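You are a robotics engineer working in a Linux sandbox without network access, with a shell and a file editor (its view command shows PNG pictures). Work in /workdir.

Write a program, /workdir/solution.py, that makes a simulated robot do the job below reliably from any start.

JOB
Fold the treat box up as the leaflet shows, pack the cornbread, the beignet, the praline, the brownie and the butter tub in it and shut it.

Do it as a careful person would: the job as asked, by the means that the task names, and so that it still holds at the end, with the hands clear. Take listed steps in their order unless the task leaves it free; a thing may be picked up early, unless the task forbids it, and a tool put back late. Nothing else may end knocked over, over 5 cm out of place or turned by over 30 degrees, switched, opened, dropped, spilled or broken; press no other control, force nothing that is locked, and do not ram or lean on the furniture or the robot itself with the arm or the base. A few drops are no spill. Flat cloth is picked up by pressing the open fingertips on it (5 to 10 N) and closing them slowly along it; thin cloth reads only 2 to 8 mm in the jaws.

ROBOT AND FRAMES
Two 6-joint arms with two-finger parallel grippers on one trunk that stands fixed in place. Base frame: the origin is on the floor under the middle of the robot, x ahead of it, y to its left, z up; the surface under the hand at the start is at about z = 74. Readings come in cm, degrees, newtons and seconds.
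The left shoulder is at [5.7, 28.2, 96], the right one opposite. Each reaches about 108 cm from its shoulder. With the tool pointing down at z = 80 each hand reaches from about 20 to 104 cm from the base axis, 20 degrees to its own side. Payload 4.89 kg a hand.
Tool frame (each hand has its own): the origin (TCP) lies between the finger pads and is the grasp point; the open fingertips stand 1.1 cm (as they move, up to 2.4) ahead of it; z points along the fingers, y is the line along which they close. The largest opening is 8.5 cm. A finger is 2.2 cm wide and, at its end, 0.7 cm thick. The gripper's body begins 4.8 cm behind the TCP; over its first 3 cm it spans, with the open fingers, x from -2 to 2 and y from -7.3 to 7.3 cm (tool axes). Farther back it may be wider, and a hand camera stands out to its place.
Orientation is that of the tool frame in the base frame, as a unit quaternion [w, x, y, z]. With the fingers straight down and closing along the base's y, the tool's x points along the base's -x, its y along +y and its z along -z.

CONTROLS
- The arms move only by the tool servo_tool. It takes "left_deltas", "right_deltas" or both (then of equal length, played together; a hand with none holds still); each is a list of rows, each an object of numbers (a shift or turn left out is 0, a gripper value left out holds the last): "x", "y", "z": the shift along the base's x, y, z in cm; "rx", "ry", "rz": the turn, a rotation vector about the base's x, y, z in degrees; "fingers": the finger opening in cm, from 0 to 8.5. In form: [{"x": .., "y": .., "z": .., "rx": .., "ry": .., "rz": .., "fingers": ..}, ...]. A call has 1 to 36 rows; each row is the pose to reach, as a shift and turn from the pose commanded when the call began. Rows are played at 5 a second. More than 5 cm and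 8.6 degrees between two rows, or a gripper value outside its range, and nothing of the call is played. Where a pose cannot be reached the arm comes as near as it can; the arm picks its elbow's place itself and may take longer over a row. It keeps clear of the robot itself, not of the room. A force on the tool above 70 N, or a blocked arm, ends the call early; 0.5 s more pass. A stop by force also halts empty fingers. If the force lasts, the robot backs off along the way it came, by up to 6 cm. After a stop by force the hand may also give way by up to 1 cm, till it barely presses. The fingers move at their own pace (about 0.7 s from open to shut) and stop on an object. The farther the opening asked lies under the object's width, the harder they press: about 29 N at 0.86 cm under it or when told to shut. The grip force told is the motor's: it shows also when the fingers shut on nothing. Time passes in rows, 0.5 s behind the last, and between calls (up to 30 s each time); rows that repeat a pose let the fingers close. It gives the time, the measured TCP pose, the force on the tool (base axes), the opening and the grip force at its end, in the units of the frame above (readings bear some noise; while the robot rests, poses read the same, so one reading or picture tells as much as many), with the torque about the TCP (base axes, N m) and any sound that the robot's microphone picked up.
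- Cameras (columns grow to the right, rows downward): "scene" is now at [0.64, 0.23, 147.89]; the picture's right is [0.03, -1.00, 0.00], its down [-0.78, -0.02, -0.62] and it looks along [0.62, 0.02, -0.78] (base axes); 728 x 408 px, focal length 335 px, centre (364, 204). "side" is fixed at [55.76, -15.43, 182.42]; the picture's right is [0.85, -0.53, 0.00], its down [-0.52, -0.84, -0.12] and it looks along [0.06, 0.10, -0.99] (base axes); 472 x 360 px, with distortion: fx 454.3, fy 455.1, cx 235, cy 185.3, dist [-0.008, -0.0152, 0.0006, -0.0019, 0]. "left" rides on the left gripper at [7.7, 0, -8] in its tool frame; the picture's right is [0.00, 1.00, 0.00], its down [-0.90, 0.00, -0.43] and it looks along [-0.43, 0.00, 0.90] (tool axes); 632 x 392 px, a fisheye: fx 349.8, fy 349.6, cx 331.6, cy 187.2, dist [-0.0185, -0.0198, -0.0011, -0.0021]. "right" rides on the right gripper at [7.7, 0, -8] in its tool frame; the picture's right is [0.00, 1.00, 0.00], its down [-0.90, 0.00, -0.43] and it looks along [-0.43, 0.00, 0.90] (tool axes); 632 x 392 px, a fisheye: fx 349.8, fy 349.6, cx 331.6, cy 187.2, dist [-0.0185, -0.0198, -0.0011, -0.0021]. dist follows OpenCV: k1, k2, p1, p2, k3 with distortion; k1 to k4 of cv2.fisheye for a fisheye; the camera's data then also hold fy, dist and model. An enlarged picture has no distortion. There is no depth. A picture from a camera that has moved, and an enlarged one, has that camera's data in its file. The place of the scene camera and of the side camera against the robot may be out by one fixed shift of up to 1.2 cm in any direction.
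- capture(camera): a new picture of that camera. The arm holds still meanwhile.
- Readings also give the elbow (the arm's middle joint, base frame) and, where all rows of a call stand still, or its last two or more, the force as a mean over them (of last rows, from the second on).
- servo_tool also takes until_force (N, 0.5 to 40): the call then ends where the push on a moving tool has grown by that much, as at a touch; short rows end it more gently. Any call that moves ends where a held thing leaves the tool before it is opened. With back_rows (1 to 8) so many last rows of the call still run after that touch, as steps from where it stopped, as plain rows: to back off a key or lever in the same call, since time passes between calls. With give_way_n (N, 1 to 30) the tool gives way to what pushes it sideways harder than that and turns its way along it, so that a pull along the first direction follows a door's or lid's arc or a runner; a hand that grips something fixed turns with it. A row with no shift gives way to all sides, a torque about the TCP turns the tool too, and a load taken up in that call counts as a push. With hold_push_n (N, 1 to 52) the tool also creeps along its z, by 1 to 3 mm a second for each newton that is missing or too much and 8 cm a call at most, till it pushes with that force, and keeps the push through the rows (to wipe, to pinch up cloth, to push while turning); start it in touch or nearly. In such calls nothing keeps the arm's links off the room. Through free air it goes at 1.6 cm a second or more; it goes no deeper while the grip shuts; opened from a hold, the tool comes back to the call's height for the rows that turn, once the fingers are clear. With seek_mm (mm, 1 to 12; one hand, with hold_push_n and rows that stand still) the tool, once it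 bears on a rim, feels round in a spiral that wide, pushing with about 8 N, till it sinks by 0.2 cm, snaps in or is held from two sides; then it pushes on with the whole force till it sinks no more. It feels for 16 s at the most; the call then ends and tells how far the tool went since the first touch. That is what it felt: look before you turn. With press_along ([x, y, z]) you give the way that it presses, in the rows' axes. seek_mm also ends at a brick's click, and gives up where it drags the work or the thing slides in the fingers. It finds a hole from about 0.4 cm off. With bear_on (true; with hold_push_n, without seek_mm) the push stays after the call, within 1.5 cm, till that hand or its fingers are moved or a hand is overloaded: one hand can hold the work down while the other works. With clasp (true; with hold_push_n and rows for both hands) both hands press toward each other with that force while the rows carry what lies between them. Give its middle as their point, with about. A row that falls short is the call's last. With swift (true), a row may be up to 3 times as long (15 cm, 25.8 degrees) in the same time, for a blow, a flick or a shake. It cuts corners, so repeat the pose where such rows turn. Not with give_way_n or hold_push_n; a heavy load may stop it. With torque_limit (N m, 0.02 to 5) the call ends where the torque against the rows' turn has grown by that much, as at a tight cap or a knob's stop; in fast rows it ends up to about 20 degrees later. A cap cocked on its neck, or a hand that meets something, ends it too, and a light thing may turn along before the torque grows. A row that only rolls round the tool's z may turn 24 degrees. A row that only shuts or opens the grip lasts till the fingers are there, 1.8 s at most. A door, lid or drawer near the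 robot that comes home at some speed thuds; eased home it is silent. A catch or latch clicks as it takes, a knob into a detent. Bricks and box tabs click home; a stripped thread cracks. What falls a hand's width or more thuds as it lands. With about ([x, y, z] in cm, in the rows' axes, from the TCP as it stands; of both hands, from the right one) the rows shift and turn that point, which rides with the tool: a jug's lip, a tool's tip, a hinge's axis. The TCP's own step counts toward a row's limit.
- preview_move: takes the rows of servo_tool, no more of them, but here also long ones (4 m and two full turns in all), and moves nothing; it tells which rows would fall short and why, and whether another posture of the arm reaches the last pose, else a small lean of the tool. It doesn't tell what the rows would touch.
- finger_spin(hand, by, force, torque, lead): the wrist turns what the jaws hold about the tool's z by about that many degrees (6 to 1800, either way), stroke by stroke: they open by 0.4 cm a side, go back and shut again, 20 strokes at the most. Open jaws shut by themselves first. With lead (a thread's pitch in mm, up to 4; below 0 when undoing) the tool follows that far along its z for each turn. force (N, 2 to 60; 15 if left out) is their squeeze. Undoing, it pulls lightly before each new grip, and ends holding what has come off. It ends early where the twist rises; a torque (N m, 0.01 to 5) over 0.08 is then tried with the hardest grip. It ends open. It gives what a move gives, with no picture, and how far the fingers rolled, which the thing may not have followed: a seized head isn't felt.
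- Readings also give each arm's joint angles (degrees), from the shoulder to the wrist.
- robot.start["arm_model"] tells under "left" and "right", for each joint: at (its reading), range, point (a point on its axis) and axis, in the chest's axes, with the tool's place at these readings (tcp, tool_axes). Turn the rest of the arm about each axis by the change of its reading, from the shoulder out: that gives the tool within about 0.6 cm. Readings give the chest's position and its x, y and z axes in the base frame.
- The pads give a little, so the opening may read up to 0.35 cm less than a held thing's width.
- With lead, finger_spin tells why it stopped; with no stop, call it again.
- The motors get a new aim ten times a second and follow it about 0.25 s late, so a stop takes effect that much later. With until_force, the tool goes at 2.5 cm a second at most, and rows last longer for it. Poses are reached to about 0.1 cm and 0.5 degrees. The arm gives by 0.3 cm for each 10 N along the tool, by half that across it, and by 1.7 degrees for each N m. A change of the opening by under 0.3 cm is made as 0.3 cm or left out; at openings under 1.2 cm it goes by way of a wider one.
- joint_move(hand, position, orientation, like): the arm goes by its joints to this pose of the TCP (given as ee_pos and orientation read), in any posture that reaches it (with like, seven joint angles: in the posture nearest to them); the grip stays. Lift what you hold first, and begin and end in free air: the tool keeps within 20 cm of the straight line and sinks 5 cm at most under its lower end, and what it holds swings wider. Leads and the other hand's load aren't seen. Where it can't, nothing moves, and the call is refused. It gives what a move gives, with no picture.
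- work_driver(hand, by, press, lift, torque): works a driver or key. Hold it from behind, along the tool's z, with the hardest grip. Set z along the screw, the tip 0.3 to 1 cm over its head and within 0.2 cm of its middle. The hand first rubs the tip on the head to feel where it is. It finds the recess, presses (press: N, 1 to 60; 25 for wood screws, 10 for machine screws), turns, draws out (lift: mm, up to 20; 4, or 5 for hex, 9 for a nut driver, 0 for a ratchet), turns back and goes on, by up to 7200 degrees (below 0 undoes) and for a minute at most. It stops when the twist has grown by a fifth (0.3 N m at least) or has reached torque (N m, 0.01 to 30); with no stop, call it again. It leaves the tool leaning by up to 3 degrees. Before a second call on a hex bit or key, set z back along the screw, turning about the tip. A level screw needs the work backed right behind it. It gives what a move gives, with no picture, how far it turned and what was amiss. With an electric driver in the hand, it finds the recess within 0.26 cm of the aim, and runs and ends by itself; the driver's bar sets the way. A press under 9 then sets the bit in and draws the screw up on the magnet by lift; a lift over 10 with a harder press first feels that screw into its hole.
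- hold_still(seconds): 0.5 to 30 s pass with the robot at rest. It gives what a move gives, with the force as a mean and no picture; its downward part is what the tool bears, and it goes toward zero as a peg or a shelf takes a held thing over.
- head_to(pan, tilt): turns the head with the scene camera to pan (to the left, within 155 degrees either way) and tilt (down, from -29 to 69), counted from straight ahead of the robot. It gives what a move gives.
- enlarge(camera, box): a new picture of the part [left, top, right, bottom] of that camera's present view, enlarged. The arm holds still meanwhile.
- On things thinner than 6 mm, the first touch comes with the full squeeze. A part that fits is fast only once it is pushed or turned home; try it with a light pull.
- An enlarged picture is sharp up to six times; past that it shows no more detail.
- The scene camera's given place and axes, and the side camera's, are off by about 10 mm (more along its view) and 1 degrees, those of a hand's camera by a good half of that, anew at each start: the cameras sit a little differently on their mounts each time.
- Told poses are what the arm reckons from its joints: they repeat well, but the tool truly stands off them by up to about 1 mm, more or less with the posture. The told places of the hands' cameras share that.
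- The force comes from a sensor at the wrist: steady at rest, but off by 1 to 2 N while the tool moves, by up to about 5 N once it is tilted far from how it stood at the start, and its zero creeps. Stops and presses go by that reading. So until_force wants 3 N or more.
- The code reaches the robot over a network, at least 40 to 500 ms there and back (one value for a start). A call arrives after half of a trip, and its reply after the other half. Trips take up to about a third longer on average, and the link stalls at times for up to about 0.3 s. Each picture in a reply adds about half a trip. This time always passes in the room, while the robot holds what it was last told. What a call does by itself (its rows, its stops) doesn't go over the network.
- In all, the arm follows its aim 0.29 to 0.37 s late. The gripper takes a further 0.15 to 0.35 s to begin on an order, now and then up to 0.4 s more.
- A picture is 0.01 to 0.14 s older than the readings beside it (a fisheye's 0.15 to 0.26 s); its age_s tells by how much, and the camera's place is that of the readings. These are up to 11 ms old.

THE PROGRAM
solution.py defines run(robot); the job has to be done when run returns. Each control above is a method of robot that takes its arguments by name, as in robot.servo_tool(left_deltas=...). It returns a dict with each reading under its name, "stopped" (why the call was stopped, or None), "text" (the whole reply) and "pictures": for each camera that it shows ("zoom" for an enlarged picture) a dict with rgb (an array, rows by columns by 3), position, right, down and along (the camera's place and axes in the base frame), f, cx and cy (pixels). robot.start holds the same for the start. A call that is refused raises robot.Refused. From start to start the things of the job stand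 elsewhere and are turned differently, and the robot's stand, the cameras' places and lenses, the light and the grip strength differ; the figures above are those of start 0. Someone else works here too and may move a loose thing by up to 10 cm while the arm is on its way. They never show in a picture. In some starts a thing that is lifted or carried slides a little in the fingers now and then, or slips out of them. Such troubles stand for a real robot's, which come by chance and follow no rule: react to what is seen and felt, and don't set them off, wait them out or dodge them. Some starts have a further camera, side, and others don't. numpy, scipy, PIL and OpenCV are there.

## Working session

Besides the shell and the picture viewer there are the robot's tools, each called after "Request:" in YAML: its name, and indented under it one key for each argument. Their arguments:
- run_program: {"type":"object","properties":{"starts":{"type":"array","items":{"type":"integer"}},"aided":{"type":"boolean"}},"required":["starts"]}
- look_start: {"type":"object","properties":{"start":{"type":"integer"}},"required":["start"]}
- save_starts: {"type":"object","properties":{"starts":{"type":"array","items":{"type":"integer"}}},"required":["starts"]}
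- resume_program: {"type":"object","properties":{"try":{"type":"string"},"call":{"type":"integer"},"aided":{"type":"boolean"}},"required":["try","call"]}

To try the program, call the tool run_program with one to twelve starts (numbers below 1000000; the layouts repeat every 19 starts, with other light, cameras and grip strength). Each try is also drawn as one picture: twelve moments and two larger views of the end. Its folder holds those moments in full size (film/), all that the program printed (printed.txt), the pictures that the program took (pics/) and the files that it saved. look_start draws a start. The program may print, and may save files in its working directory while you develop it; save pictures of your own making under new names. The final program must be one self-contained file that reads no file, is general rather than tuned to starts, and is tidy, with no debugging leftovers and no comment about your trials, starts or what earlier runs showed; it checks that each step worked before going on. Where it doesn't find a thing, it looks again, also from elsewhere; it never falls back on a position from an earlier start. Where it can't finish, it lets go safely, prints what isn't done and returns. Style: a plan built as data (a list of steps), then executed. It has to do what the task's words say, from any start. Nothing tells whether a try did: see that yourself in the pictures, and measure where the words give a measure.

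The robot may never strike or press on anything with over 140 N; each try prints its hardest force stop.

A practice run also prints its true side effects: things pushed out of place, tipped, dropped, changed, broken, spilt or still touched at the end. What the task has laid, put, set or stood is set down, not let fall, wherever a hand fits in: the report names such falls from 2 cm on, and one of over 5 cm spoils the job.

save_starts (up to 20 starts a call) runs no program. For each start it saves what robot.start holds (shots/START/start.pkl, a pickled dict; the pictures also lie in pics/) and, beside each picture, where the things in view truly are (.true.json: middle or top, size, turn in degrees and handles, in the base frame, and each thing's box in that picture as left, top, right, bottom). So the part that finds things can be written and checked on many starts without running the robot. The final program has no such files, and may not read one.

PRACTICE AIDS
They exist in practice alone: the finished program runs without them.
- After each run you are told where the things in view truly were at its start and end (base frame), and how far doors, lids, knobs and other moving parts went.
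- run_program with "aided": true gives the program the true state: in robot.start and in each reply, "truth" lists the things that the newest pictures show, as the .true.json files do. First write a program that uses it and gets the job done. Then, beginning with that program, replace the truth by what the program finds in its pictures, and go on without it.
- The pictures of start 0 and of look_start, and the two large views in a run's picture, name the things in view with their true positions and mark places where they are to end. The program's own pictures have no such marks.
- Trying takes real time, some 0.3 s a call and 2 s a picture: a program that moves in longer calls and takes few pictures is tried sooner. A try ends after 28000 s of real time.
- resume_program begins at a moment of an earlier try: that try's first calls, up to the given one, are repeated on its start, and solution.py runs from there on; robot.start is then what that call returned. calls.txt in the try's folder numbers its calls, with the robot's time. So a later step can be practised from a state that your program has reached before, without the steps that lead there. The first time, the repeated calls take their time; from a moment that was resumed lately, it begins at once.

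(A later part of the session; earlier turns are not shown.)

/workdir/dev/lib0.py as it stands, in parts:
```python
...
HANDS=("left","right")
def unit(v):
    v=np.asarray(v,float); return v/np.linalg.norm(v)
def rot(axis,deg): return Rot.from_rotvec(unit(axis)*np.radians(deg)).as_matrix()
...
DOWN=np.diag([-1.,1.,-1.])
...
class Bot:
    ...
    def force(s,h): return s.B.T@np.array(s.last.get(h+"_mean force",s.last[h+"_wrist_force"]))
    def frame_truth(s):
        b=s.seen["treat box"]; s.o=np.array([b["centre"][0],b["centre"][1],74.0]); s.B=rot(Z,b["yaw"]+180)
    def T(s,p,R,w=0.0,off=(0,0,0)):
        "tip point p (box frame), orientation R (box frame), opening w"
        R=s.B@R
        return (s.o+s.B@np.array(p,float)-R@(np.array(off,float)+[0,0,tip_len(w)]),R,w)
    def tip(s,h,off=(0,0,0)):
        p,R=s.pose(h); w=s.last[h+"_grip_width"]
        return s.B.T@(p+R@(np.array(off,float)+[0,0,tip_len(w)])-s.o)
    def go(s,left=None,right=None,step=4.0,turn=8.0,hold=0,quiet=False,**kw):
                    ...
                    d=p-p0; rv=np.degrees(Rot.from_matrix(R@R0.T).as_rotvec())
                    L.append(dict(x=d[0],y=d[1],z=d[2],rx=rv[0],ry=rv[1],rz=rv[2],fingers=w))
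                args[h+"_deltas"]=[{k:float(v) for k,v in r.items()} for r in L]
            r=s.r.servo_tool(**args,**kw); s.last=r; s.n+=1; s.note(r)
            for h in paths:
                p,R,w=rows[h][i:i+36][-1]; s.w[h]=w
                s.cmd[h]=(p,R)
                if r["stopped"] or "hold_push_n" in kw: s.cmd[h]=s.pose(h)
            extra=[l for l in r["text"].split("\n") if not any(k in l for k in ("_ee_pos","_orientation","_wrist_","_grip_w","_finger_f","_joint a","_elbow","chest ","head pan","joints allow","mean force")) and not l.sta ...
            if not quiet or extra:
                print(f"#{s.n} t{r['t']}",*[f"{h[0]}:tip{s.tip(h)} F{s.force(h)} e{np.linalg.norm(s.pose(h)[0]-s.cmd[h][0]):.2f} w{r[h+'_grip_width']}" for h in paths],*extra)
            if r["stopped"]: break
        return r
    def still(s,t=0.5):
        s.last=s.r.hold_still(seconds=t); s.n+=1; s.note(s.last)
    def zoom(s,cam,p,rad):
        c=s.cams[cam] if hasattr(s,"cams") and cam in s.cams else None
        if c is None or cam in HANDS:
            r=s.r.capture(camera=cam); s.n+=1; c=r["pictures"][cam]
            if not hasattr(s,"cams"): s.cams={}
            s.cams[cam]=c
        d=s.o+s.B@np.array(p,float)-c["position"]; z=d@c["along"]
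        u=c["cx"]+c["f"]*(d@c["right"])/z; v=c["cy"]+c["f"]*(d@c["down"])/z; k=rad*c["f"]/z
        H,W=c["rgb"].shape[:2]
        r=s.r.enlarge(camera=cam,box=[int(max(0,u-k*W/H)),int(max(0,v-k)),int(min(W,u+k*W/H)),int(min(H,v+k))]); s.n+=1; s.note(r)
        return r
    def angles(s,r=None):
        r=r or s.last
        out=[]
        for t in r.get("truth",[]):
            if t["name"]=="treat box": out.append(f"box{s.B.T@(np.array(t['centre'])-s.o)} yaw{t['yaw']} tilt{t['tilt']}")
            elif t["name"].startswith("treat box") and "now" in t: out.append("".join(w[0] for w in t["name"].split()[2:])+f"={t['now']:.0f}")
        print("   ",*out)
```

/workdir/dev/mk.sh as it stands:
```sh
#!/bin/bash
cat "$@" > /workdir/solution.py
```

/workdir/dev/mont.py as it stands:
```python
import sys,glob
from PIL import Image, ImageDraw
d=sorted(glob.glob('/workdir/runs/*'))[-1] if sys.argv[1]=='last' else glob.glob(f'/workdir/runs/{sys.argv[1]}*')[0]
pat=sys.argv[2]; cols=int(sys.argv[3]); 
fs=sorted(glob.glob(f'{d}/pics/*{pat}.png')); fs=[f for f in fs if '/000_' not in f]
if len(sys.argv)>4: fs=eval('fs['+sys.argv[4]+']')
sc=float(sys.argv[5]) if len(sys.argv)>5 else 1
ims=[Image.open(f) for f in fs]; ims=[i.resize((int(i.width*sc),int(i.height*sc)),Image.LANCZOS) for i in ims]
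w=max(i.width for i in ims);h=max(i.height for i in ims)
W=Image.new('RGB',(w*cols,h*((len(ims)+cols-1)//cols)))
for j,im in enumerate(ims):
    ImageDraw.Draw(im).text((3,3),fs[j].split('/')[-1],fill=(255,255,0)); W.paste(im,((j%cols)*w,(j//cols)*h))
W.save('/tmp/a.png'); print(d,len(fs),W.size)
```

View /tmp/a.png

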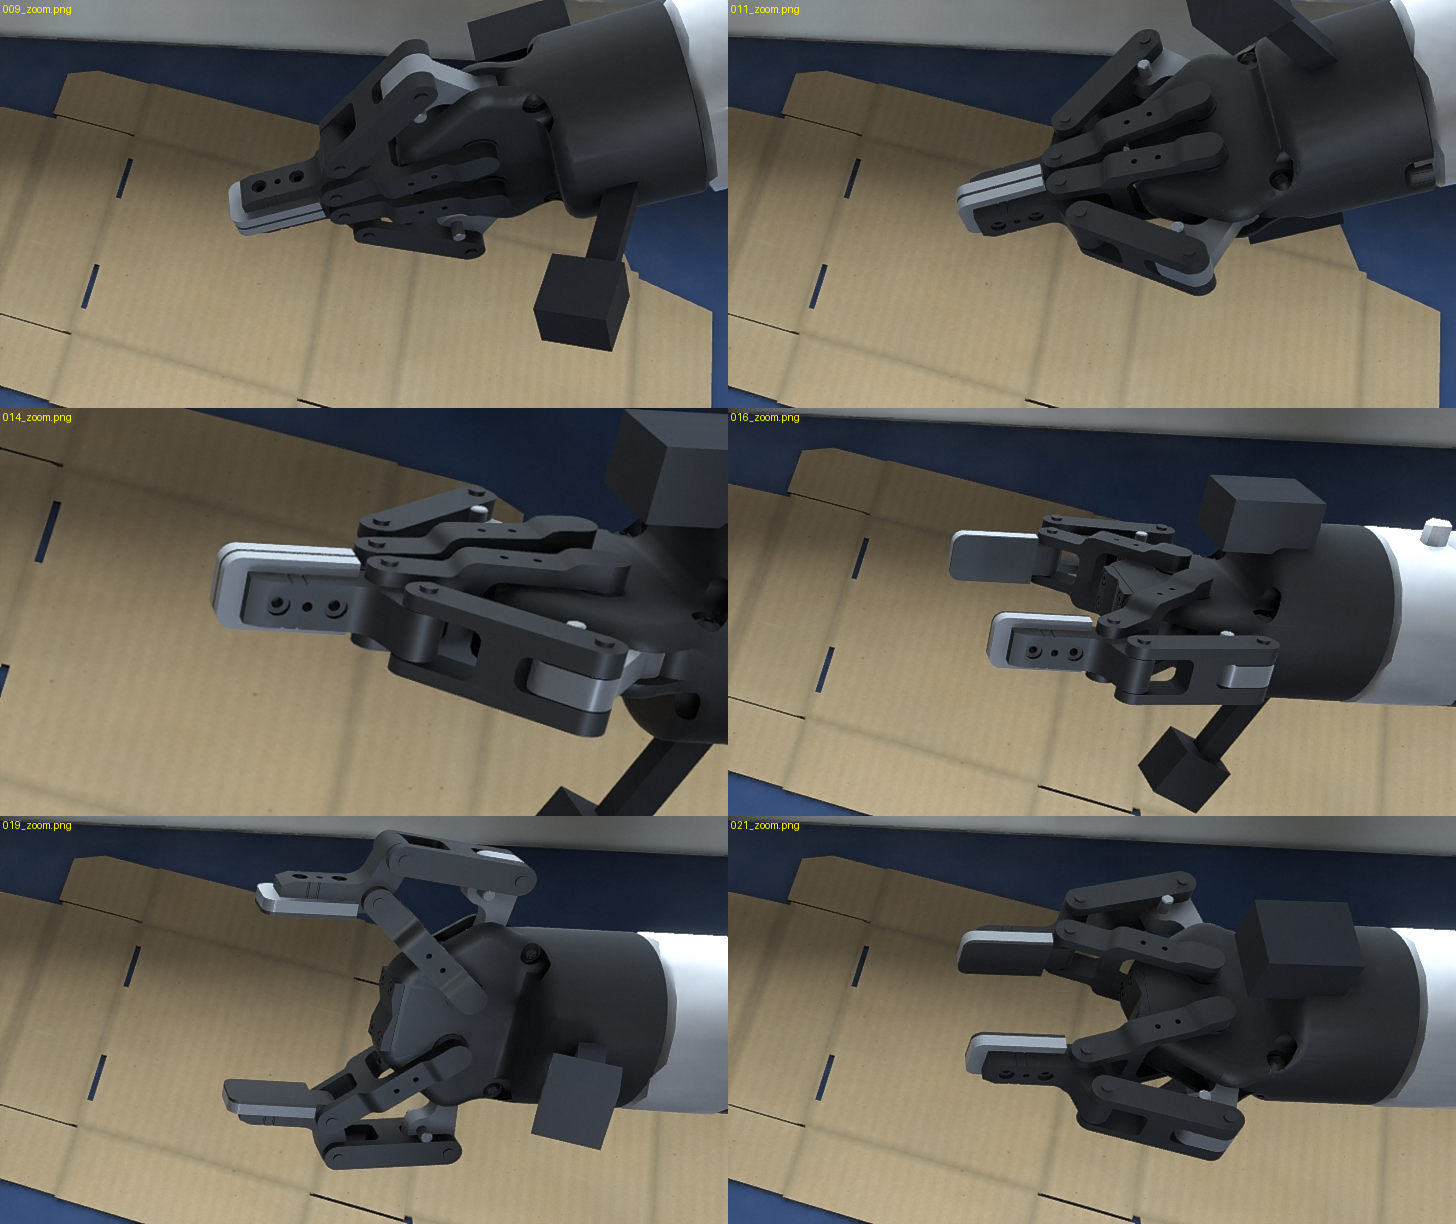

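```bash
cd /workdir; cat > dev/rect.py <<'EOF'
import json,cv2,numpy as np,glob
d='runs/005_start9/pics/'
fs=sorted(glob.glob(d+'*zoom.png'))[:3]
a=np.radians(-15.3); o=np.array([50.1,-17.3,74.2]); B=np.array([[np.cos(a),-np.sin(a),0],[np.sin(a),np.cos(a),0],[0,0,1]])
S=30
ys,xs=np.meshgrid(21-np.arange(55*S)/S,16-np.arange(32*S)/S)
P=np.stack([xs,ys,0*xs],-1)@B.T+o
out=np.zeros(xs.shape+(3,),np.uint8)
for f in fs:
    c=json.load(open(f[:-3]+'json')); im=cv2.imread(f)
    D=P-np.array(c['position']); z=D@c['along']
    u=(c['cx']+c['f']*(D@c['right'])/z).astype('f4'); v=(c['cy']+c['f']*(D@c['down'])/z).astype('f4')
    w=cv2.remap(im,u,v,cv2.INTER_CUBIC); m=(u>2)&(v>2)&(u<im.shape[1]-2)&(v<im.shape[0]-2)
    out[m]=w[m]
for y in range(-32,22,2):
    cv2.putText(out,str(y),((21-y)*S-8,12),0,0.4,(0,255,255)); cv2.line(out,((21-y)*S,14),((21-y)*S,25),(0,255,255))
for x in range(-14,16,2):
    cv2.putText(out,str(x),(0,(16-x)*S),0,0.4,(0,255,255));cv2.line(out,(20,(16-x)*S),(32,(16-x)*S),(0,255,255))
cv2.imwrite('/tmp/a.png',out)
EOF
python3 dev/rect.py
```

```text
(no output)
```

View /tmp/a.png

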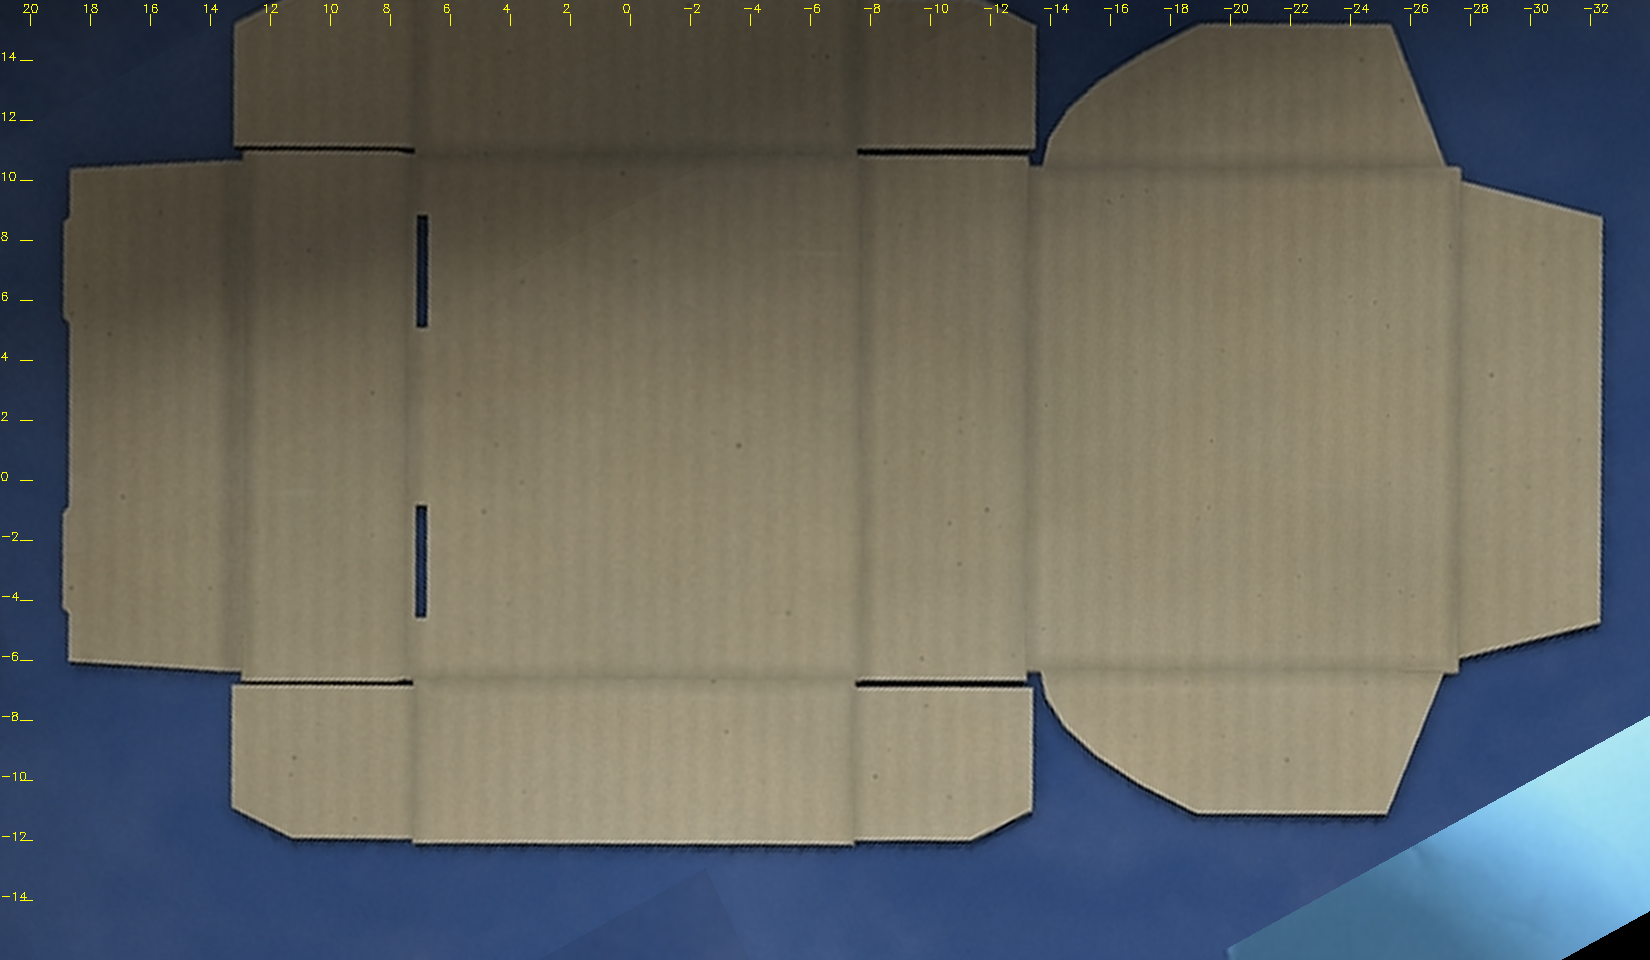

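```bash
cd /workdir; cat > dev/e2.py <<'EOF'
def run(robot):
    b=Bot(robot); b.frame_truth()
    RL=rot(X,-30)@DOWN; RR=DOWN
    b.go(left=b.T((4,12,25),RL),right=b.T((-15,-2,10),RR),quiet=True)
    b.go(left=b.T((4,3,1.5),RL),right=b.T((-16,-2,1),RR),hold=2)
    b.go(left=b.T((4,3,-1),RL),step=0.2,until_force=4)
    b.go(left=[(*b.cmd["left"],0)]*6,hold_push_n=12,press_along=[0,0,-1],bear_on=True)
    b.go(right=b.T((-16,-2,-1),RR),step=0.1,until_force=3)
    b.still(); print(b.tip("right"),b.force("right"),b.force("left"))
    z=b.tip("right")[2]+0.06
    b.go(right=b.T((-16,-2,z),RR),hold=3)
    b.go(right=b.T((-14.5,-2,z),RR),step=0.05,until_force=3)
    b.still(); print(b.tip("right"),b.force("right"),b.force("left"))
    x=b.tip("right")[0]+0.03
    b.zoom("scene",(-8,0,2),14)
    def P(a): 
        a=np.radians(a); return b.T((x+5.43*(1-np.cos(a)),-2,z+5.43*np.sin(a)),RR)
    for a0,a1 in ((0,5),(5,10),(10,20),(20,30),(30,45),(45,60)):
        b.go(right=[P(a) for a in np.linspace(a0,a1,5)[1:]],hold=2); b.angles()
    b.zoom("scene",(-8,0,2),14)
EOF
dev/mk.sh dev/lib0.py dev/e2.py
```

```text
(no output)
```

Request:
run_program:
  starts: [9]
  aided: true

```text
start 9: the program ran to its end; ended at 36 s after 18 calls; force stops 0; side effects: treat box is still touched; treat leaflet is still touched; picture: runs/006_start9/film.png
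truly, at the start (base frame, cm): treat box middle [50.1, -17.3, 74.1], turned 165.0 degrees; cornbread middle [32.6, 32.5, 75.9], turned -87.0 degrees; treat box inside top [50.0, -17.4, 74.2], turned 165.0 degrees; beignet middle [32.5, 16.5, 76.0], turned -88.0 degrees; praline middle [40.8, 28.4, 75.7], turned -71.0 degrees; brownie middle [32.6, 24.5, 75.8], turned -97.0 degrees; butter tub middle [40.7, 20.4, 75.9], turned -91.0 degrees; door lever middle [72.2, 71.1, 102.1], turned to -0.0 degrees (shut 0.0, open 40.0); treat box front wall middle [52.8, -7.5, 74.1], turned to -0.0 degrees (shut 90.0, open 0.0); treat box wall top middle [53.6, -4.7, 74.1], turned to -0.0 degrees (shut 90.0, open 0.0); treat box inner wall middle [54.3, -1.9, 74.1], turned to -0.0 degrees (shut 90.0, open 0.0); treat box left front ear middle [63.6, -10.6, 74.1], turned to -0.0 degrees (shut 90.0, open 0.0); treat box left side middle [61.0, -20.4, 74.1], turned to -0.0 degrees (shut 90.0, open 0.0); treat box right front ear middle [41.9, -4.5, 74.1], turned to -0.0 degrees (shut 90.0, open 0.0); treat box right side middle [39.2, -14.3, 74.1], turned to -0.0 degrees (shut 90.0, open 0.0); treat box back wall middle [47.4, -27.1, 74.1], turned to -0.0 degrees (shut 90.0, open 0.0)
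truly, at the end (base frame, cm): treat box middle [49.8, -17.3, 74.1], turned 165.0 degrees; cornbread middle [32.6, 32.5, 75.9], turned -87.0 degrees; treat box inside top [49.8, -17.4, 74.2], turned 165.0 degrees; beignet middle [32.5, 16.5, 76.0], turned -88.0 degrees; praline middle [40.8, 28.4, 75.7], turned -71.0 degrees; brownie middle [32.6, 24.5, 75.8], turned -97.0 degrees; butter tub middle [40.7, 20.4, 75.9], turned -91.0 degrees; treat box right side middle [38.9, -14.2, 74.1], turned to 0.0 degrees (shut 90.0, open 0.0); treat box front wall middle [52.5, -7.5, 74.1], turned to 0.0 degrees (shut 90.0, open 0.0); treat box left side middle [60.7, -20.3, 74.1], turned to 0.0 degrees (shut 90.0, open 0.0); treat box wall top middle [53.3, -4.6, 74.1], turned to -0.0 degrees (shut 90.0, open 0.0); treat box right back ear middle [36.3, -24.0, 74.1], turned to 0.0 degrees (shut 90.0, open 0.0); treat box left front ear middle [63.4, -10.5, 74.1], turned to 0.0 degrees (shut 90.0, open 0.0); treat box inner wall middle [54.1, -1.8, 74.1], turned to -0.0 degrees (shut 90.0, open 0.0); treat box back wall middle [47.1, -27.1, 74.1], turned to 0.0 degrees (shut 90.0, open 0.0); treat box right front ear middle [41.7, -4.5, 74.1], turned to -0.0 degrees (shut 90.0, open 0.0)
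truly, parts that move: door lever turns from 0 (shut) to 40 (open) degrees: -0 at the start, -0 to -0 on the way, -0 at the end; treat box front wall turns from 90 (shut) to 0 (open) degrees: -0 at the start, -0 to -0 on the way, 0 at the end; treat box wall top turns from 90 (shut) to 0 (open) degrees: -0 at the start, -0 to -0 on the way, -0 at the end; treat box inner wall turns from 90 (shut) to 0 (open) degrees: -0 at the start, -0 to -0 on the way, -0 at the end; treat box left front ear turns from 90 (shut) to 0 (open) degrees: -0 at the start, -0 to -0 on the way, 0 at the end; treat box left side turns from 90 (shut) to 0 (open) degrees: -0 at the start, -0 to -0 on the way, 0 at the end; treat box right front ear turns from 90 (shut) to 0 (open) degrees: -0 at the start, -0 to -0 on the way, -0 at the end; treat box right side turns from 90 (shut) to 0 (open) degrees: -0 at the start, -0 to 4.8 on the way, 0 at the end
8] [ 1.14  3.05 12.4 ]
#7 t18.3 r:tip[-16.05  -2.02   0.04] F[ 0.23 -0.07 -0.23] e0.05 w0.0 left_still pressing with: 12 the left forearm leant on something, up to 63 N hardest press of base, trunk or arm so far: 75 N stops so far: 1
#8 t23.4 r:tip[-15.11  -1.97  -0.  ] F[-0.48 -0.13 -0.3 ] e0.00 w0.0 left_still pressing with: 12 the left forearm leant on something, up to 63 N hardest press of base, trunk or arm so far: 75 N stops so far: 1 stopped in row 23 (right hand): the force on the tool changed by as much as was asked; the commanded pose now lies on the row's line, as far along as the tool got
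[-15.12  -1.97  -0.01] [-0.41 -0.11 -0.38] [ 4.28  0.9  12.8 ]
#12 t26.5 r:tip[-15.1   -1.97   0.49] F[-1.88  0.   -1.21] e0.04 w0.0 left_still pressing with: 12 the left forearm leant on something, up to 61 N hardest press of base, trunk or arm so far: 75 N stops so far: 1
    box[-0.07 -0.12  0.1 ] yaw165.0 tilt0 rs=5 fw=0 ls=0 rbe=0 wt=-0 lfe=0 rfe=0 iw=-0 bw=0
#13 t28.3 r:tip[-14.99  -1.95   0.93] F[ 0.14  0.14 -0.36] e0.07 w0.0 left_still pressing with: 12 the left forearm leant on something, up to 63 N hardest press of base, trunk or arm so far: 75 N stops so far: 1
    box[-0.19 -0.05  0.1 ] yaw165.0 tilt0 rs=0 fw=0 ls=0 rbe=0 wt=-0 lfe=0 rfe=-0 iw=-0 bw=0
#14 t30.2 r:tip[-14.74  -1.98   1.89] F[ 0.42  0.26 -0.72] e0.04 w0.0 left_still pressing with: 12 the left forearm leant on something, up to 54 N hardest press of base, trunk or arm so far: 75 N stops so far: 1
    box[-0.29 -0.08  0.1 ] yaw165.0 tilt0 rs=0 fw=0 ls=0 rbe=0 wt=-0 lfe=0 rfe=-0 iw=-0 bw=0
#15 t32.1 r:tip[-14.34  -1.96   2.73] F[ 0.02  0.04 -0.49] e0.05 w0.0 left_still pressing with: 12 the left forearm leant on something, up to 54 N hardest press of base, trunk or arm so far: 75 N stops so far: 1
    box[-0.29 -0.08  0.1 ] yaw165.0 tilt0 rs=0 fw=0 ls=0 rbe=0 wt=-0 lfe=0 iw=-0 rfe=-0 bw=0
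#16 t33.9 r:tip[-13.49  -1.95   3.88] F[ 0.12  0.29 -0.35] e0.06 w0.0 left_still pressing with: 12 the left forearm leant on something, up to 54 N hardest press of base, trunk or arm so far: 75 N stops so far: 1
    box[-0.29 -0.08  0.1 ] yaw165.0 tilt0 rs=0 fw=0 ls=0 rbe=0 wt=-0 lfe=0 iw=-0 rfe=-0 bw=0
#17 t35.8 r:tip[-12.35  -1.95   4.74] F[ 0.21  0.1  -0.47] e0.07 w0.0 left_still pressing with: 12 the left forearm leant on something, up to 54 N hardest press of base, trunk or arm so far: 75 N stops so far: 1
    box[-0.29 -0.08  0.1 ] yaw165.0 tilt0 rs=0 fw=0 ls=0 wt=-0 rbe=0 lfe=0 iw=-0 bw=0 rfe=-0
```

```bash
cd /workdir; head -c 1500 $(ls -d runs/* | tail -1)/printed.txt; python3 dev/mont.py last zoom 2
```

```text
#2 t8.1 l:tip[3.91 2.76 2.13] F[-0.34  1.28  0.52] e0.67 w0.0 r:tip[-16.02  -2.01   1.01] F[0.12 0.05 0.19] e0.03 w0.0 the left forearm leant on something, up to 61 N hardest press of base, trunk or arm so far: 60 N
#3 t10.7 l:tip[3.05 2.2  2.28] F[-0.24  1.28  0.5 ] e0.00 w0.0 the left forearm leant on something, up to 76 N hardest press of base, trunk or arm so far: 75 N stops so far: 1 stopped in row 7 (left hand): the arm was blocked (forearm on something outside); the commanded pose is now the measured one
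#4 t12.6 l:tip[3.13 1.92 0.47] F[-0.55  1.37  0.78] e0.00 w0.0 left_still pressing with: 12 the left forearm leant on something, up to 53 N hardest press of base, trunk or arm so far: 75 N stops so far: 1
#5 t15.8 r:tip[-15.97  -2.05  -0.04] F[-0.37  0.21  1.1 ] e0.00 w0.0 left_still pressing with: 12 the left forearm leant on something, up to 62 N hardest press of base, trunk or arm so far: 75 N stops so far: 1 stopped in row 13 (right hand): the force on the tool changed by as much as was asked; the commanded pose now lies on the row's line, as far along as the tool got
[-15.97  -2.06  -0.04] [-0.17  0.26  1.08] [ 1.14  3.05 12.4 ]
#7 t18.3 r:tip[-16.05  -2.02   0.04] F[ 0.23 -0.07 -0.23] e0.05 w0.0 left_still pressing with: 12 the left forearm leant on something, up to 63 N hardest press of base, trunk or arm so far: 75 N stops so far: 1
#8 t23.4 r:tip[-15.11  -1.97  -0.  ] F[-0.48 -0.13 -0.3 ] e0.00 w0.0 left_still pressing with: 12 the left forearm leant on someth/workdir/runs/006_start9 2 (1456, 408)
```

View /tmp/a.png

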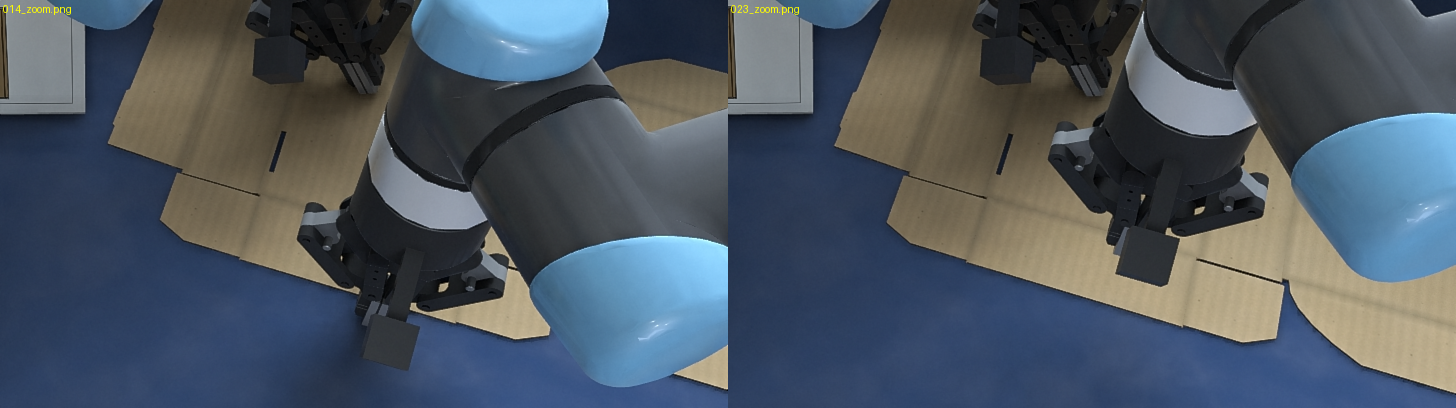

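```bash
cd /workdir; cat > dev/cam.py <<'EOF'
import json,cv2,numpy as np,pickle
def project(c,P):
    D=np.asarray(P,float)-np.array(c['position']); x=D@np.array(c['right']); y=D@np.array(c['down']); z=D@np.array(c['along'])
    fy=c.get('fy',c['f'])
    if c.get('model')=='fisheye':
        r=np.hypot(x,y)+1e-9; t=np.arctan2(r,z); k=c['dist']; td=t*(1+k[0]*t**2+k[1]*t**4+k[2]*t**6+k[3]*t**8)
        return c['cx']+c['f']*td*x/r, c['cy']+fy*td*y/r
    x=x/z;y=y/z
    if 'dist' in c:
        k1,k2,p1,p2,k3=c['dist']; r2=x*x+y*y; g=1+k1*r2+k2*r2**2+k3*r2**3
        x,y=x*g+2*p1*x*y+p2*(r2+2*x*x), y*g+p1*(r2+2*y*y)+2*p2*x*y
    return c['cx']+c['f']*x, c['cy']+fy*y
def load(i):
    s=pickle.load(open(f'/workdir/shots/{i}/start.pkl','rb')); th={}
    for c in s['pictures']:
        for t in json.load(open(f'/workdir/shots/{i}/pics/000_{c}.true.json'))['things']: th[t['name']]=t
    return s,th
EOF
cat > dev/top.py <<'EOF'
from cam import *
outs=[]
for i in (3,14,0,5):
  s,th=load(i)
  for cam in ('scene','side'):
    c=s['pictures'][cam]; S=5
    ys,xs=np.meshgrid(60-np.arange(150*S)/S,110-np.arange(100*S)/S)
    u,v=project(c,np.stack([xs,ys,0*xs+74],-1))
    o=cv2.remap(c['rgb'][...,::-1].copy(),u.astype('f4'),v.astype('f4'),cv2.INTER_LINEAR)
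    for y in range(-80,61,20): cv2.line(o,((60-y)*S,0),((60-y)*S,500),(0,200,200)); cv2.putText(o,str(y),((60-y)*S,10),0,0.4,(0,255,255))
    for x in range(20,110,20): cv2.line(o,(0,(110-x)*S),(750,(110-x)*S),(0,200,200)); cv2.putText(o,str(x),(0,(110-x)*S),0,0.4,(0,255,255))
    l=th['box leaflet']; a=np.radians(l['yaw']); R=np.array([[np.cos(a),-np.sin(a),0],[np.sin(a),np.cos(a),0],[0,0,1]])
    for sx in(-1,1):
      for sy in(-1,1):
        for sz in (-1,1):
          p=np.array(l['centre'])+R@(np.array(l['size'])*[sx,sy,sz]/2); cp=np.array(c['position']); q=cp+(p-cp)*(74-cp[2])/(p[2]-cp[2])
          cv2.circle(o,(int((60-q[1])*S),int((110-q[0])*S)),3,(0,0,255) if sz>0 else (0,255,0),-1)
    outs.append(o)
cv2.imwrite('/tmp/a.png',np.vstack([np.hstack(outs[k:k+2]) for k in range(0,8,2)]))
EOF
cd dev; python3 top.py
```

```text
(no output)
```

View /tmp/a.png

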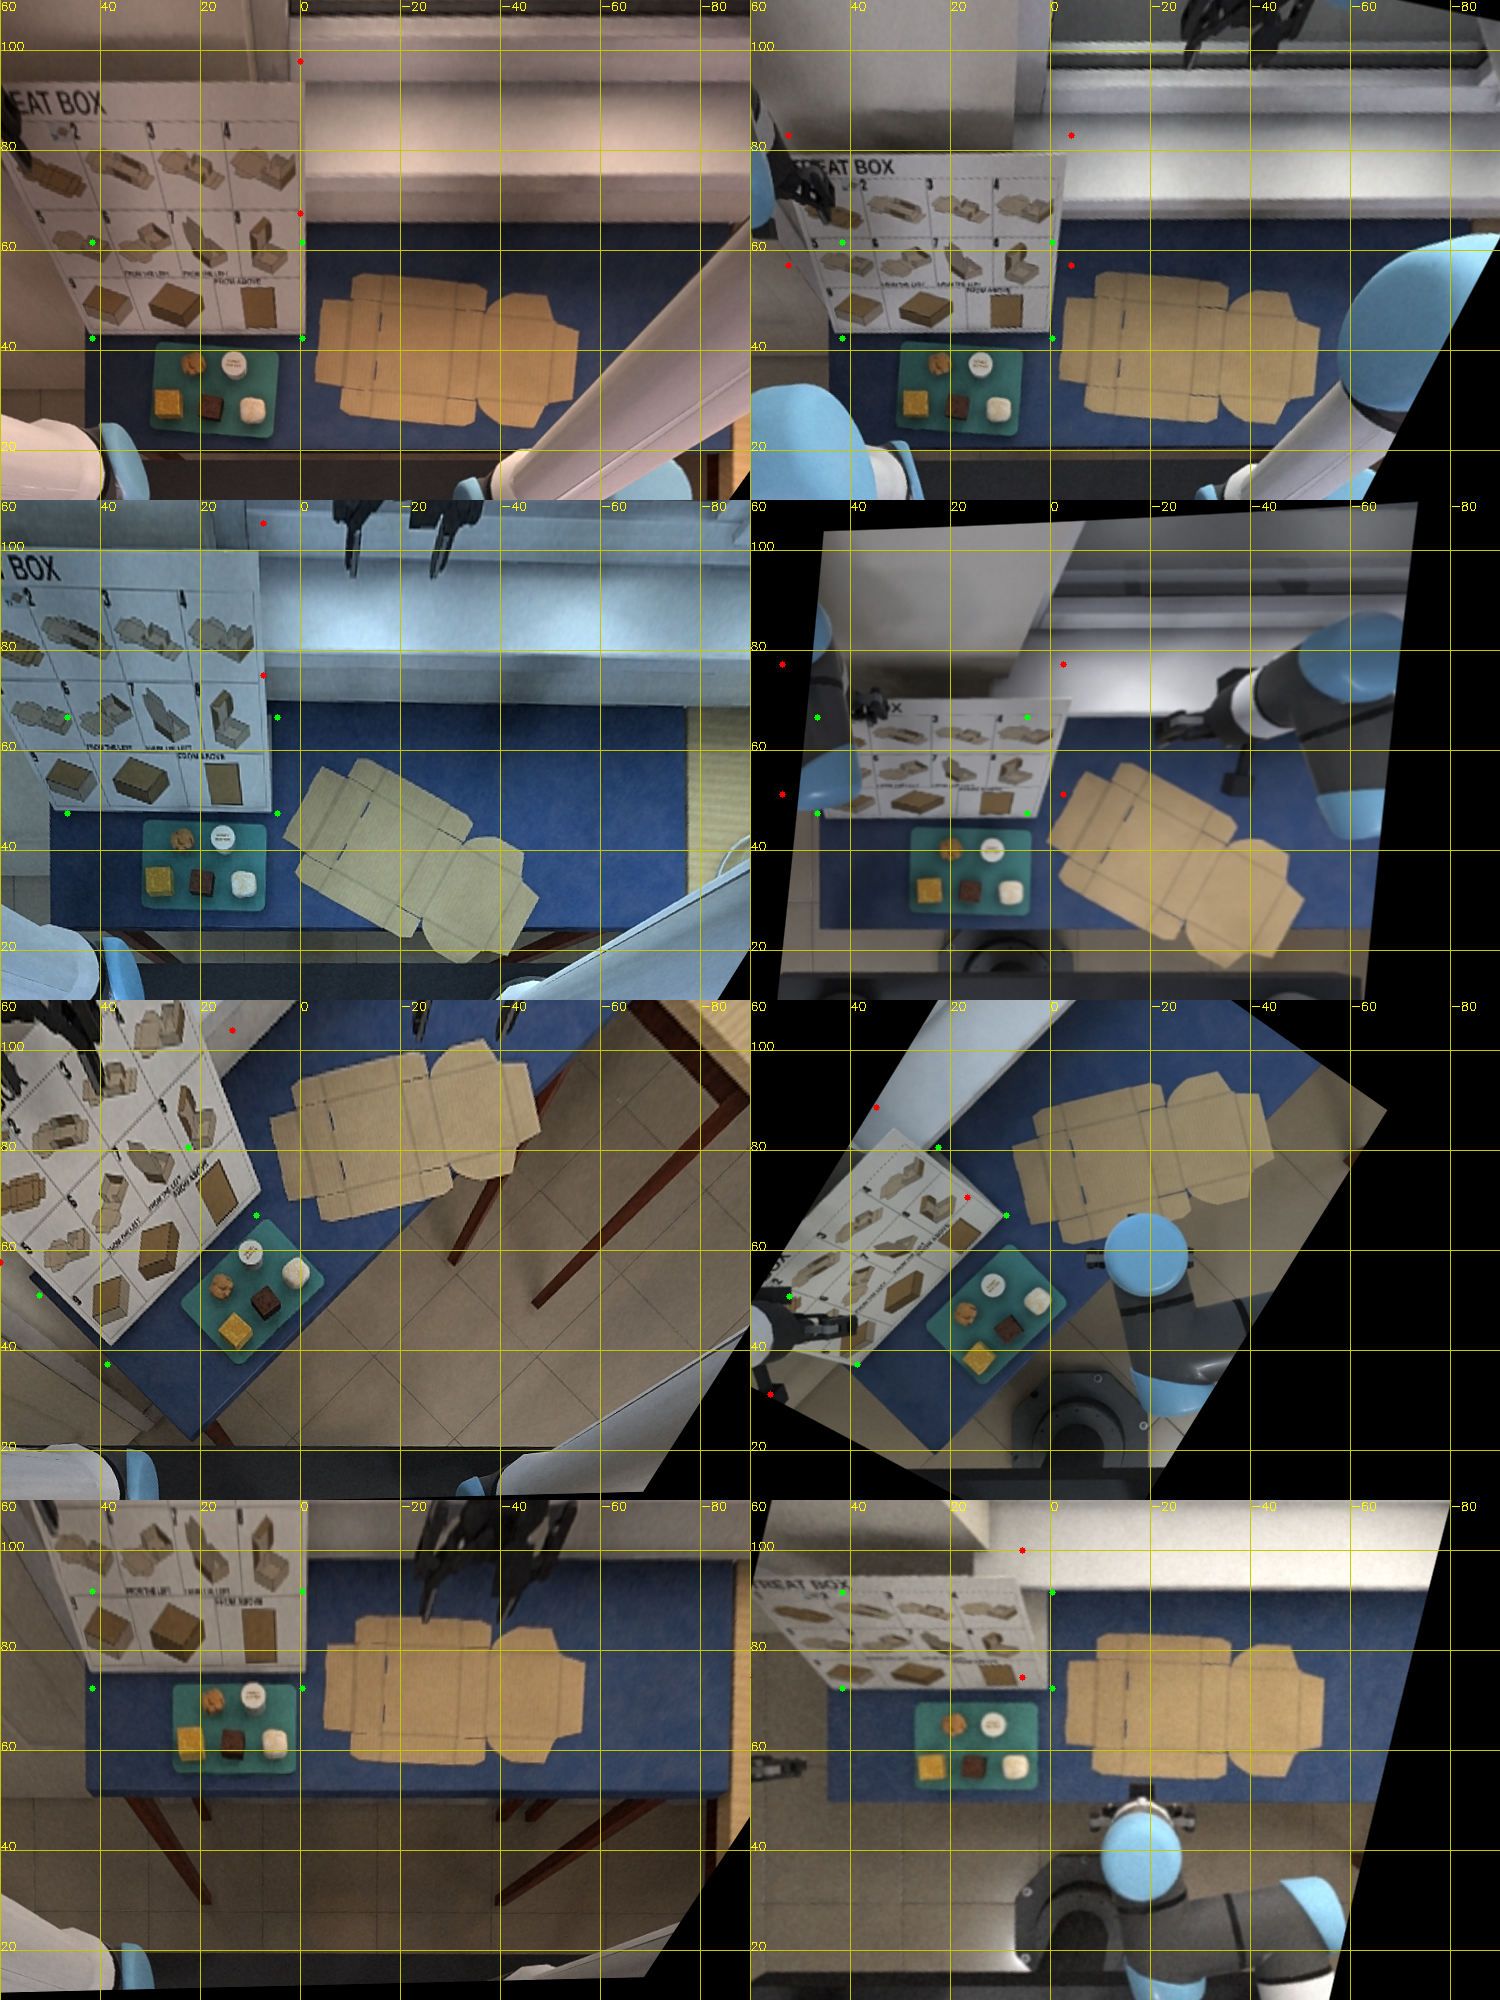

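```bash
cd /workdir; cat > dev/kin.py <<'EOF'
MIRROR=np.diag([1.,-1.,1.])
def arm(hand,p,R):
    """Joint angles and link points of the arm with its TCP at (p,R); None if out of reach."""
    M=MIRROR if hand=="left" else np.eye(3)
    p=M@p; zt=M@R[:,2]; xt=M@R[:,0]; b=np.array([6.,-42.,96.])
    W=p-24.21*zt; v=W-b; r=np.hypot(v[0],v[1])
    if r<=13.5: return None
    q1=np.arctan2(v[1],v[0])-np.arcsin(13.4/r)
    e=np.array([np.cos(q1),np.sin(q1),0]); n=np.array([-e[1],e[0],0])
    al=np.arcsin(np.clip(-zt@n,-1,1)); u=-(zt+np.sin(al)*n)/np.cos(al)
    ph=np.arctan2(u@e,u[2]); d=np.cos(ph)*e-np.sin(ph)*Z
    P5=W-10*d; a,h=(P5-b)@e,(P5-b)[2]
    c=(a*a+h*h-42.5**2-39.2**2)/(2*42.5*39.2)
    if abs(c)>1: return None
    q3=np.arccos(c); q2=np.arctan2(a,h)-np.arctan2(39.2*np.sin(q3),42.5+39.2*c)
    q6=np.arctan2(np.cross(-d,xt)@zt,-d@xt)
    E=b+0.7*n+42.5*(np.sin(q2)*e+np.cos(q2)*Z)
    q=np.degrees([q1,q2,q3,q2+q3-ph,al+np.pi/2,q6])
    return q,[M@k for k in (b+13.8*n,E+13.1*n,E,P5-12.7*n,P5,W)]
def capsules(hand,p,R,w=0):
    s=arm(hand,p,R)
    if s is None: return None
    S,E2,E,P4,P5,W=s[1]; zt=R[:,2]; xt=R[:,0]; yt=R[:,1]; n=unit(P5-P4); d=unit(W-P5)
    k=4.2+w*0.25
    return [(S,E2,5.5),(E2,E,5.8),(E,P4,4.2),(P4-2*n,P5,4.2),(P5-d,W+d,4.2),(W-2*zt,p-9*zt,4.2),
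            (p-4.5*zt-k*yt,p-4.5*zt+k*yt,2.2),(p-9*zt-6.5*xt,p-9*zt+8*xt,2.4),(p-3*zt,p+1.5*zt,1.3+w/2)]
def balls(caps):
    P=[];r=[]
    for a,b,rad in caps:
        n=int(np.linalg.norm(b-a)/2.5)+2
        P.append(np.linspace(a,b,n)); r+= [rad]*n
    return np.vstack(P),np.array(r)
def gap(A,B):
    return (np.linalg.norm(A[0][:,None]-B[0][None],axis=2)-A[1][:,None]-B[1][None]).min()
def leaflet_gap(A,centre,yaw):
    L=(A[0]-[centre[0],centre[1],74])@rot(Z,yaw+90)
    a=np.array([-9.6,0]); b=np.array([7.0,26.5]); q=L[:,[0,2]]
    t=np.clip((q-a)@(b-a)/((b-a)@(b-a)),0,1); d=np.linalg.norm(q-a-t[:,None]*(b-a),axis=1)
    behind=(q[:,1]<26.5)&((q-a)@[26.5,-16.6]>0); d[behind]=0
    return (np.hypot(d,np.maximum(np.abs(L[:,1])-21,0))-A[1]).min()
def lean(az,deg,spin=0):
    "tool whose wrist leans toward azimuth az by deg; spin about vertical first"
    return rot([-np.sin(np.radians(az)),np.cos(np.radians(az)),0],deg)@rot(Z,spin)@DOWN
EOF
cat > dev/t.py <<'EOF'
exec(open('/workdir/dev/lib0.py').read()); exec(open('/workdir/dev/kin.py').read())
from cam import *
for i in (0,9):
    s,th=load(i)
    for h in HANDS:
        print(arm(h,np.array(s[h+'_ee_pos']),DOWN)[0], s[h+'_joint angles'], arm(h,np.array(s[h+'_ee_pos']),DOWN)[1][2], s[h+'_elbow'])
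s,th=load(3); bx=th['treat box']; l=th['box leaflet']
B=rot(Z,bx['yaw']+180); o=np.array(bx['centre'])
def T(p,R): R=B@R; return o+B@np.array(p)-2.4*R[:,2],R
for az in (60,90,120,150):
  for t in (10,20,30,40):
    L=balls(capsules('left',*T((2,3,0),lean(az,t)))); 
    print(az,t,arm('left',*T((2,3,0),lean(az,t)))[0],round(leaflet_gap(L,l['centre'],l['yaw']),1),[round(gap(L,balls(capsules('right',*T(p,DOWN)))),1) for p in [(-15,-2,0),(-7,-2,3),(15,-2,0),(7,-3,3)]])
EOF
cd dev; python3 t.py
```

```text
[  1.29  -7.4  107.55 100.15  90.     1.29] [1.3, -7.4, 0.0, 107.6, 100.2, 90.0, 1.3] [  0.51  41.42 138.15] [0.5, 41.41, 138.09]
[ 12.22   9.97  93.26 103.23  90.    12.22] [12.2, 9.9, 0.0, 93.3, 103.2, 90.0, 12.3] [ 13.04 -39.76 137.86] [12.98, -39.81, 137.9]
[-29.     6.75 102.81 109.56  90.   -29.  ] [-29.0, 6.8, 0.0, 102.8, 109.5, 90.0, -29.0] [ 10.71  43.81 138.21] [10.69, 43.8, 138.18]
[ 19.9   13.22  93.99 107.22  90.    19.9 ] [19.9, 13.2, 0.0, 94.0, 107.3, 90.0, 19.9] [ 14.9  -38.03 137.37] [14.91, -37.98, 137.39]
60 10 [ 44.97  43.06  90.58 135.39  80.15  40.12] 5.2 [np.float64(2.8), np.float64(-0.8), np.float64(1.2), np.float64(-1.0)]
60 20 [ 41.15  42.84  93.68 138.76  70.12  36.54] 3.3 [np.float64(4.9), np.float64(1.2), np.float64(1.4), np.float64(-0.3)]
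60 30 [ 37.47  43.61  96.05 141.08  60.03  32.85] 1.3 [np.float64(7.0), np.float64(3.1), np.float64(1.7), np.float64(-0.6)]
60 40 [ 34.08  45.3   97.62 142.16  50.01  28.8 ] -0.9 [np.float64(9.0), np.float64(5.0), np.float64(2.4), np.float64(-0.5)]
90 10 [ 45.85  42.06  94.36 142.99  82.45  41.29] 6.4 [np.float64(2.6), np.float64(-1.4), np.float64(2.0), np.float64(-0.5)]
90 20 [ 42.73  41.35 100.86 154.76  74.31  39.47] 5.6 [np.float64(4.5), np.float64(0.3), np.float64(2.4), np.float64(1.0)]
90 30 [ 39.5   42.3  106.14 166.54  65.67  38.44] 4.4 [np.float64(6.3), np.float64(2.0), np.float64(3.1), np.float64(1.2)]
90 40 [ 36.31  45.07 109.94 178.57  56.69  38.45] 2.8 [np.float64(7.7), np.float64(3.7), np.float64(4.1), np.float64(1.7)]
120 10 [ 47.62  41.81  95.98 147.34  87.03  42.87] 7.6 [np.float64(2.1), np.float64(-2.1), np.float64(2.0), np.float64(-0.5)]
120 20 [ 46.34  41.26 103.73 164.01  83.72  42.39] 7.8 [np.float64(3.6), np.float64(-0.5), np.float64(3.3), np.float64(1.1)]
120 30 [ 44.96  42.79 109.84 181.11  80.13  42.47] 7.4 [np.float64(3.8), np.float64(1.0), np.float64(4.3), np.float64(2.9)]
120 40 [ 43.52  46.46 114.01 198.46  76.39  43.23] 6.4 [np.float64(4.0), np.float64(2.5), np.float64(5.5), np.float64(3.9)]
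150 10 [ 49.73  42.23  95.14 147.05  92.53  44.52] 8.6 [np.float64(1.4), np.float64(-2.8), np.float64(1.3), np.float64(-0.9)]
150 20 [ 50.81  42.06 102.03 163.4   95.35  44.9 ] 9.7 [np.float64(2.1), np.float64(-1.8), np.float64(2.7), np.float64(0.7)]
150 30 [ 51.96  43.87 107.26 180.04  98.39  44.79] 10.1 [np.float64(1.2), np.float64(-0.9), np.float64(4.5), np.float64(2.5)]
150 40 [ 53.14  47.63 110.55 196.75 101.55  44.09] 9.9 [np.float64(1.5), np.float64(-1.1), np.float64(6.3), np.float64(4.3)]
```

```bash
cd /workdir; python3 - <<'EOF'
s=open('dev/lib0.py').read()
s=s.replace('''not l.startswith("t:")]''','''not l.startswith("t:")]
            extra=[l.replace("the force on the tool changed by as much as was asked; the commanded pose now lies on the row's line, as far along as the tool got","touch").replace("_still pressing with","P")[:170] for l in extra]''')
open('dev/lib0.py','w').write(s)
EOF
cat > dev/e2.py <<'EOF'
def run(robot):
    b=Bot(robot); b.frame_truth()
    RL=lean(110,32); RR=lean(-90,0)
    b.go(left=b.T((-5,20,32),DOWN),right=b.T((-15,-6,20),RR),quiet=True)
    b.go(left=b.T((4,4,15),RL),right=b.T((-16,-3,5),RR),quiet=True)
    b.go(left=b.T((4,4,1.2),RL),right=b.T((-16,-3,0.5),RR),hold=2,quiet=True)
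    b.go(left=b.T((4,4,-1),RL),step=0.2,until_force=4,quiet=True)
    b.go(left=[(*b.cmd["left"],0)]*6,hold_push_n=12,press_along=[0,0,-1],bear_on=True)
    b.go(right=b.T((-16,-3,-1),RR),step=0.1,until_force=3)
    z=b.tip("right")[2]+0.08
    b.go(right=b.T((-15.6,-3,z),RR),hold=3,quiet=True)
    b.zoom("side",(-8,0,2),14)
    b.go(right=b.T((-14.5,-3,z),RR),step=0.05,until_force=3)
    x=b.tip("right")[0]
    def P(a): 
        a=np.radians(a); return b.T((x+0.06+0.5*a+5.43*(1-np.cos(a)),-3,z+5.43*np.sin(a)),RR)
    b.go(right=P(0),hold=2); b.angles()
    for a0,a1 in ((0,5),(5,10),(10,20),(20,30),(30,45),(45,60)):
        b.go(right=[P(a) for a in np.linspace(a0,a1,5)[1:]],hold=2); b.angles()
    b.zoom("side",(-8,0,2),14)
EOF
dev/mk.sh dev/lib0.py dev/kin.py dev/e2.py
```

```text
(no output)
```

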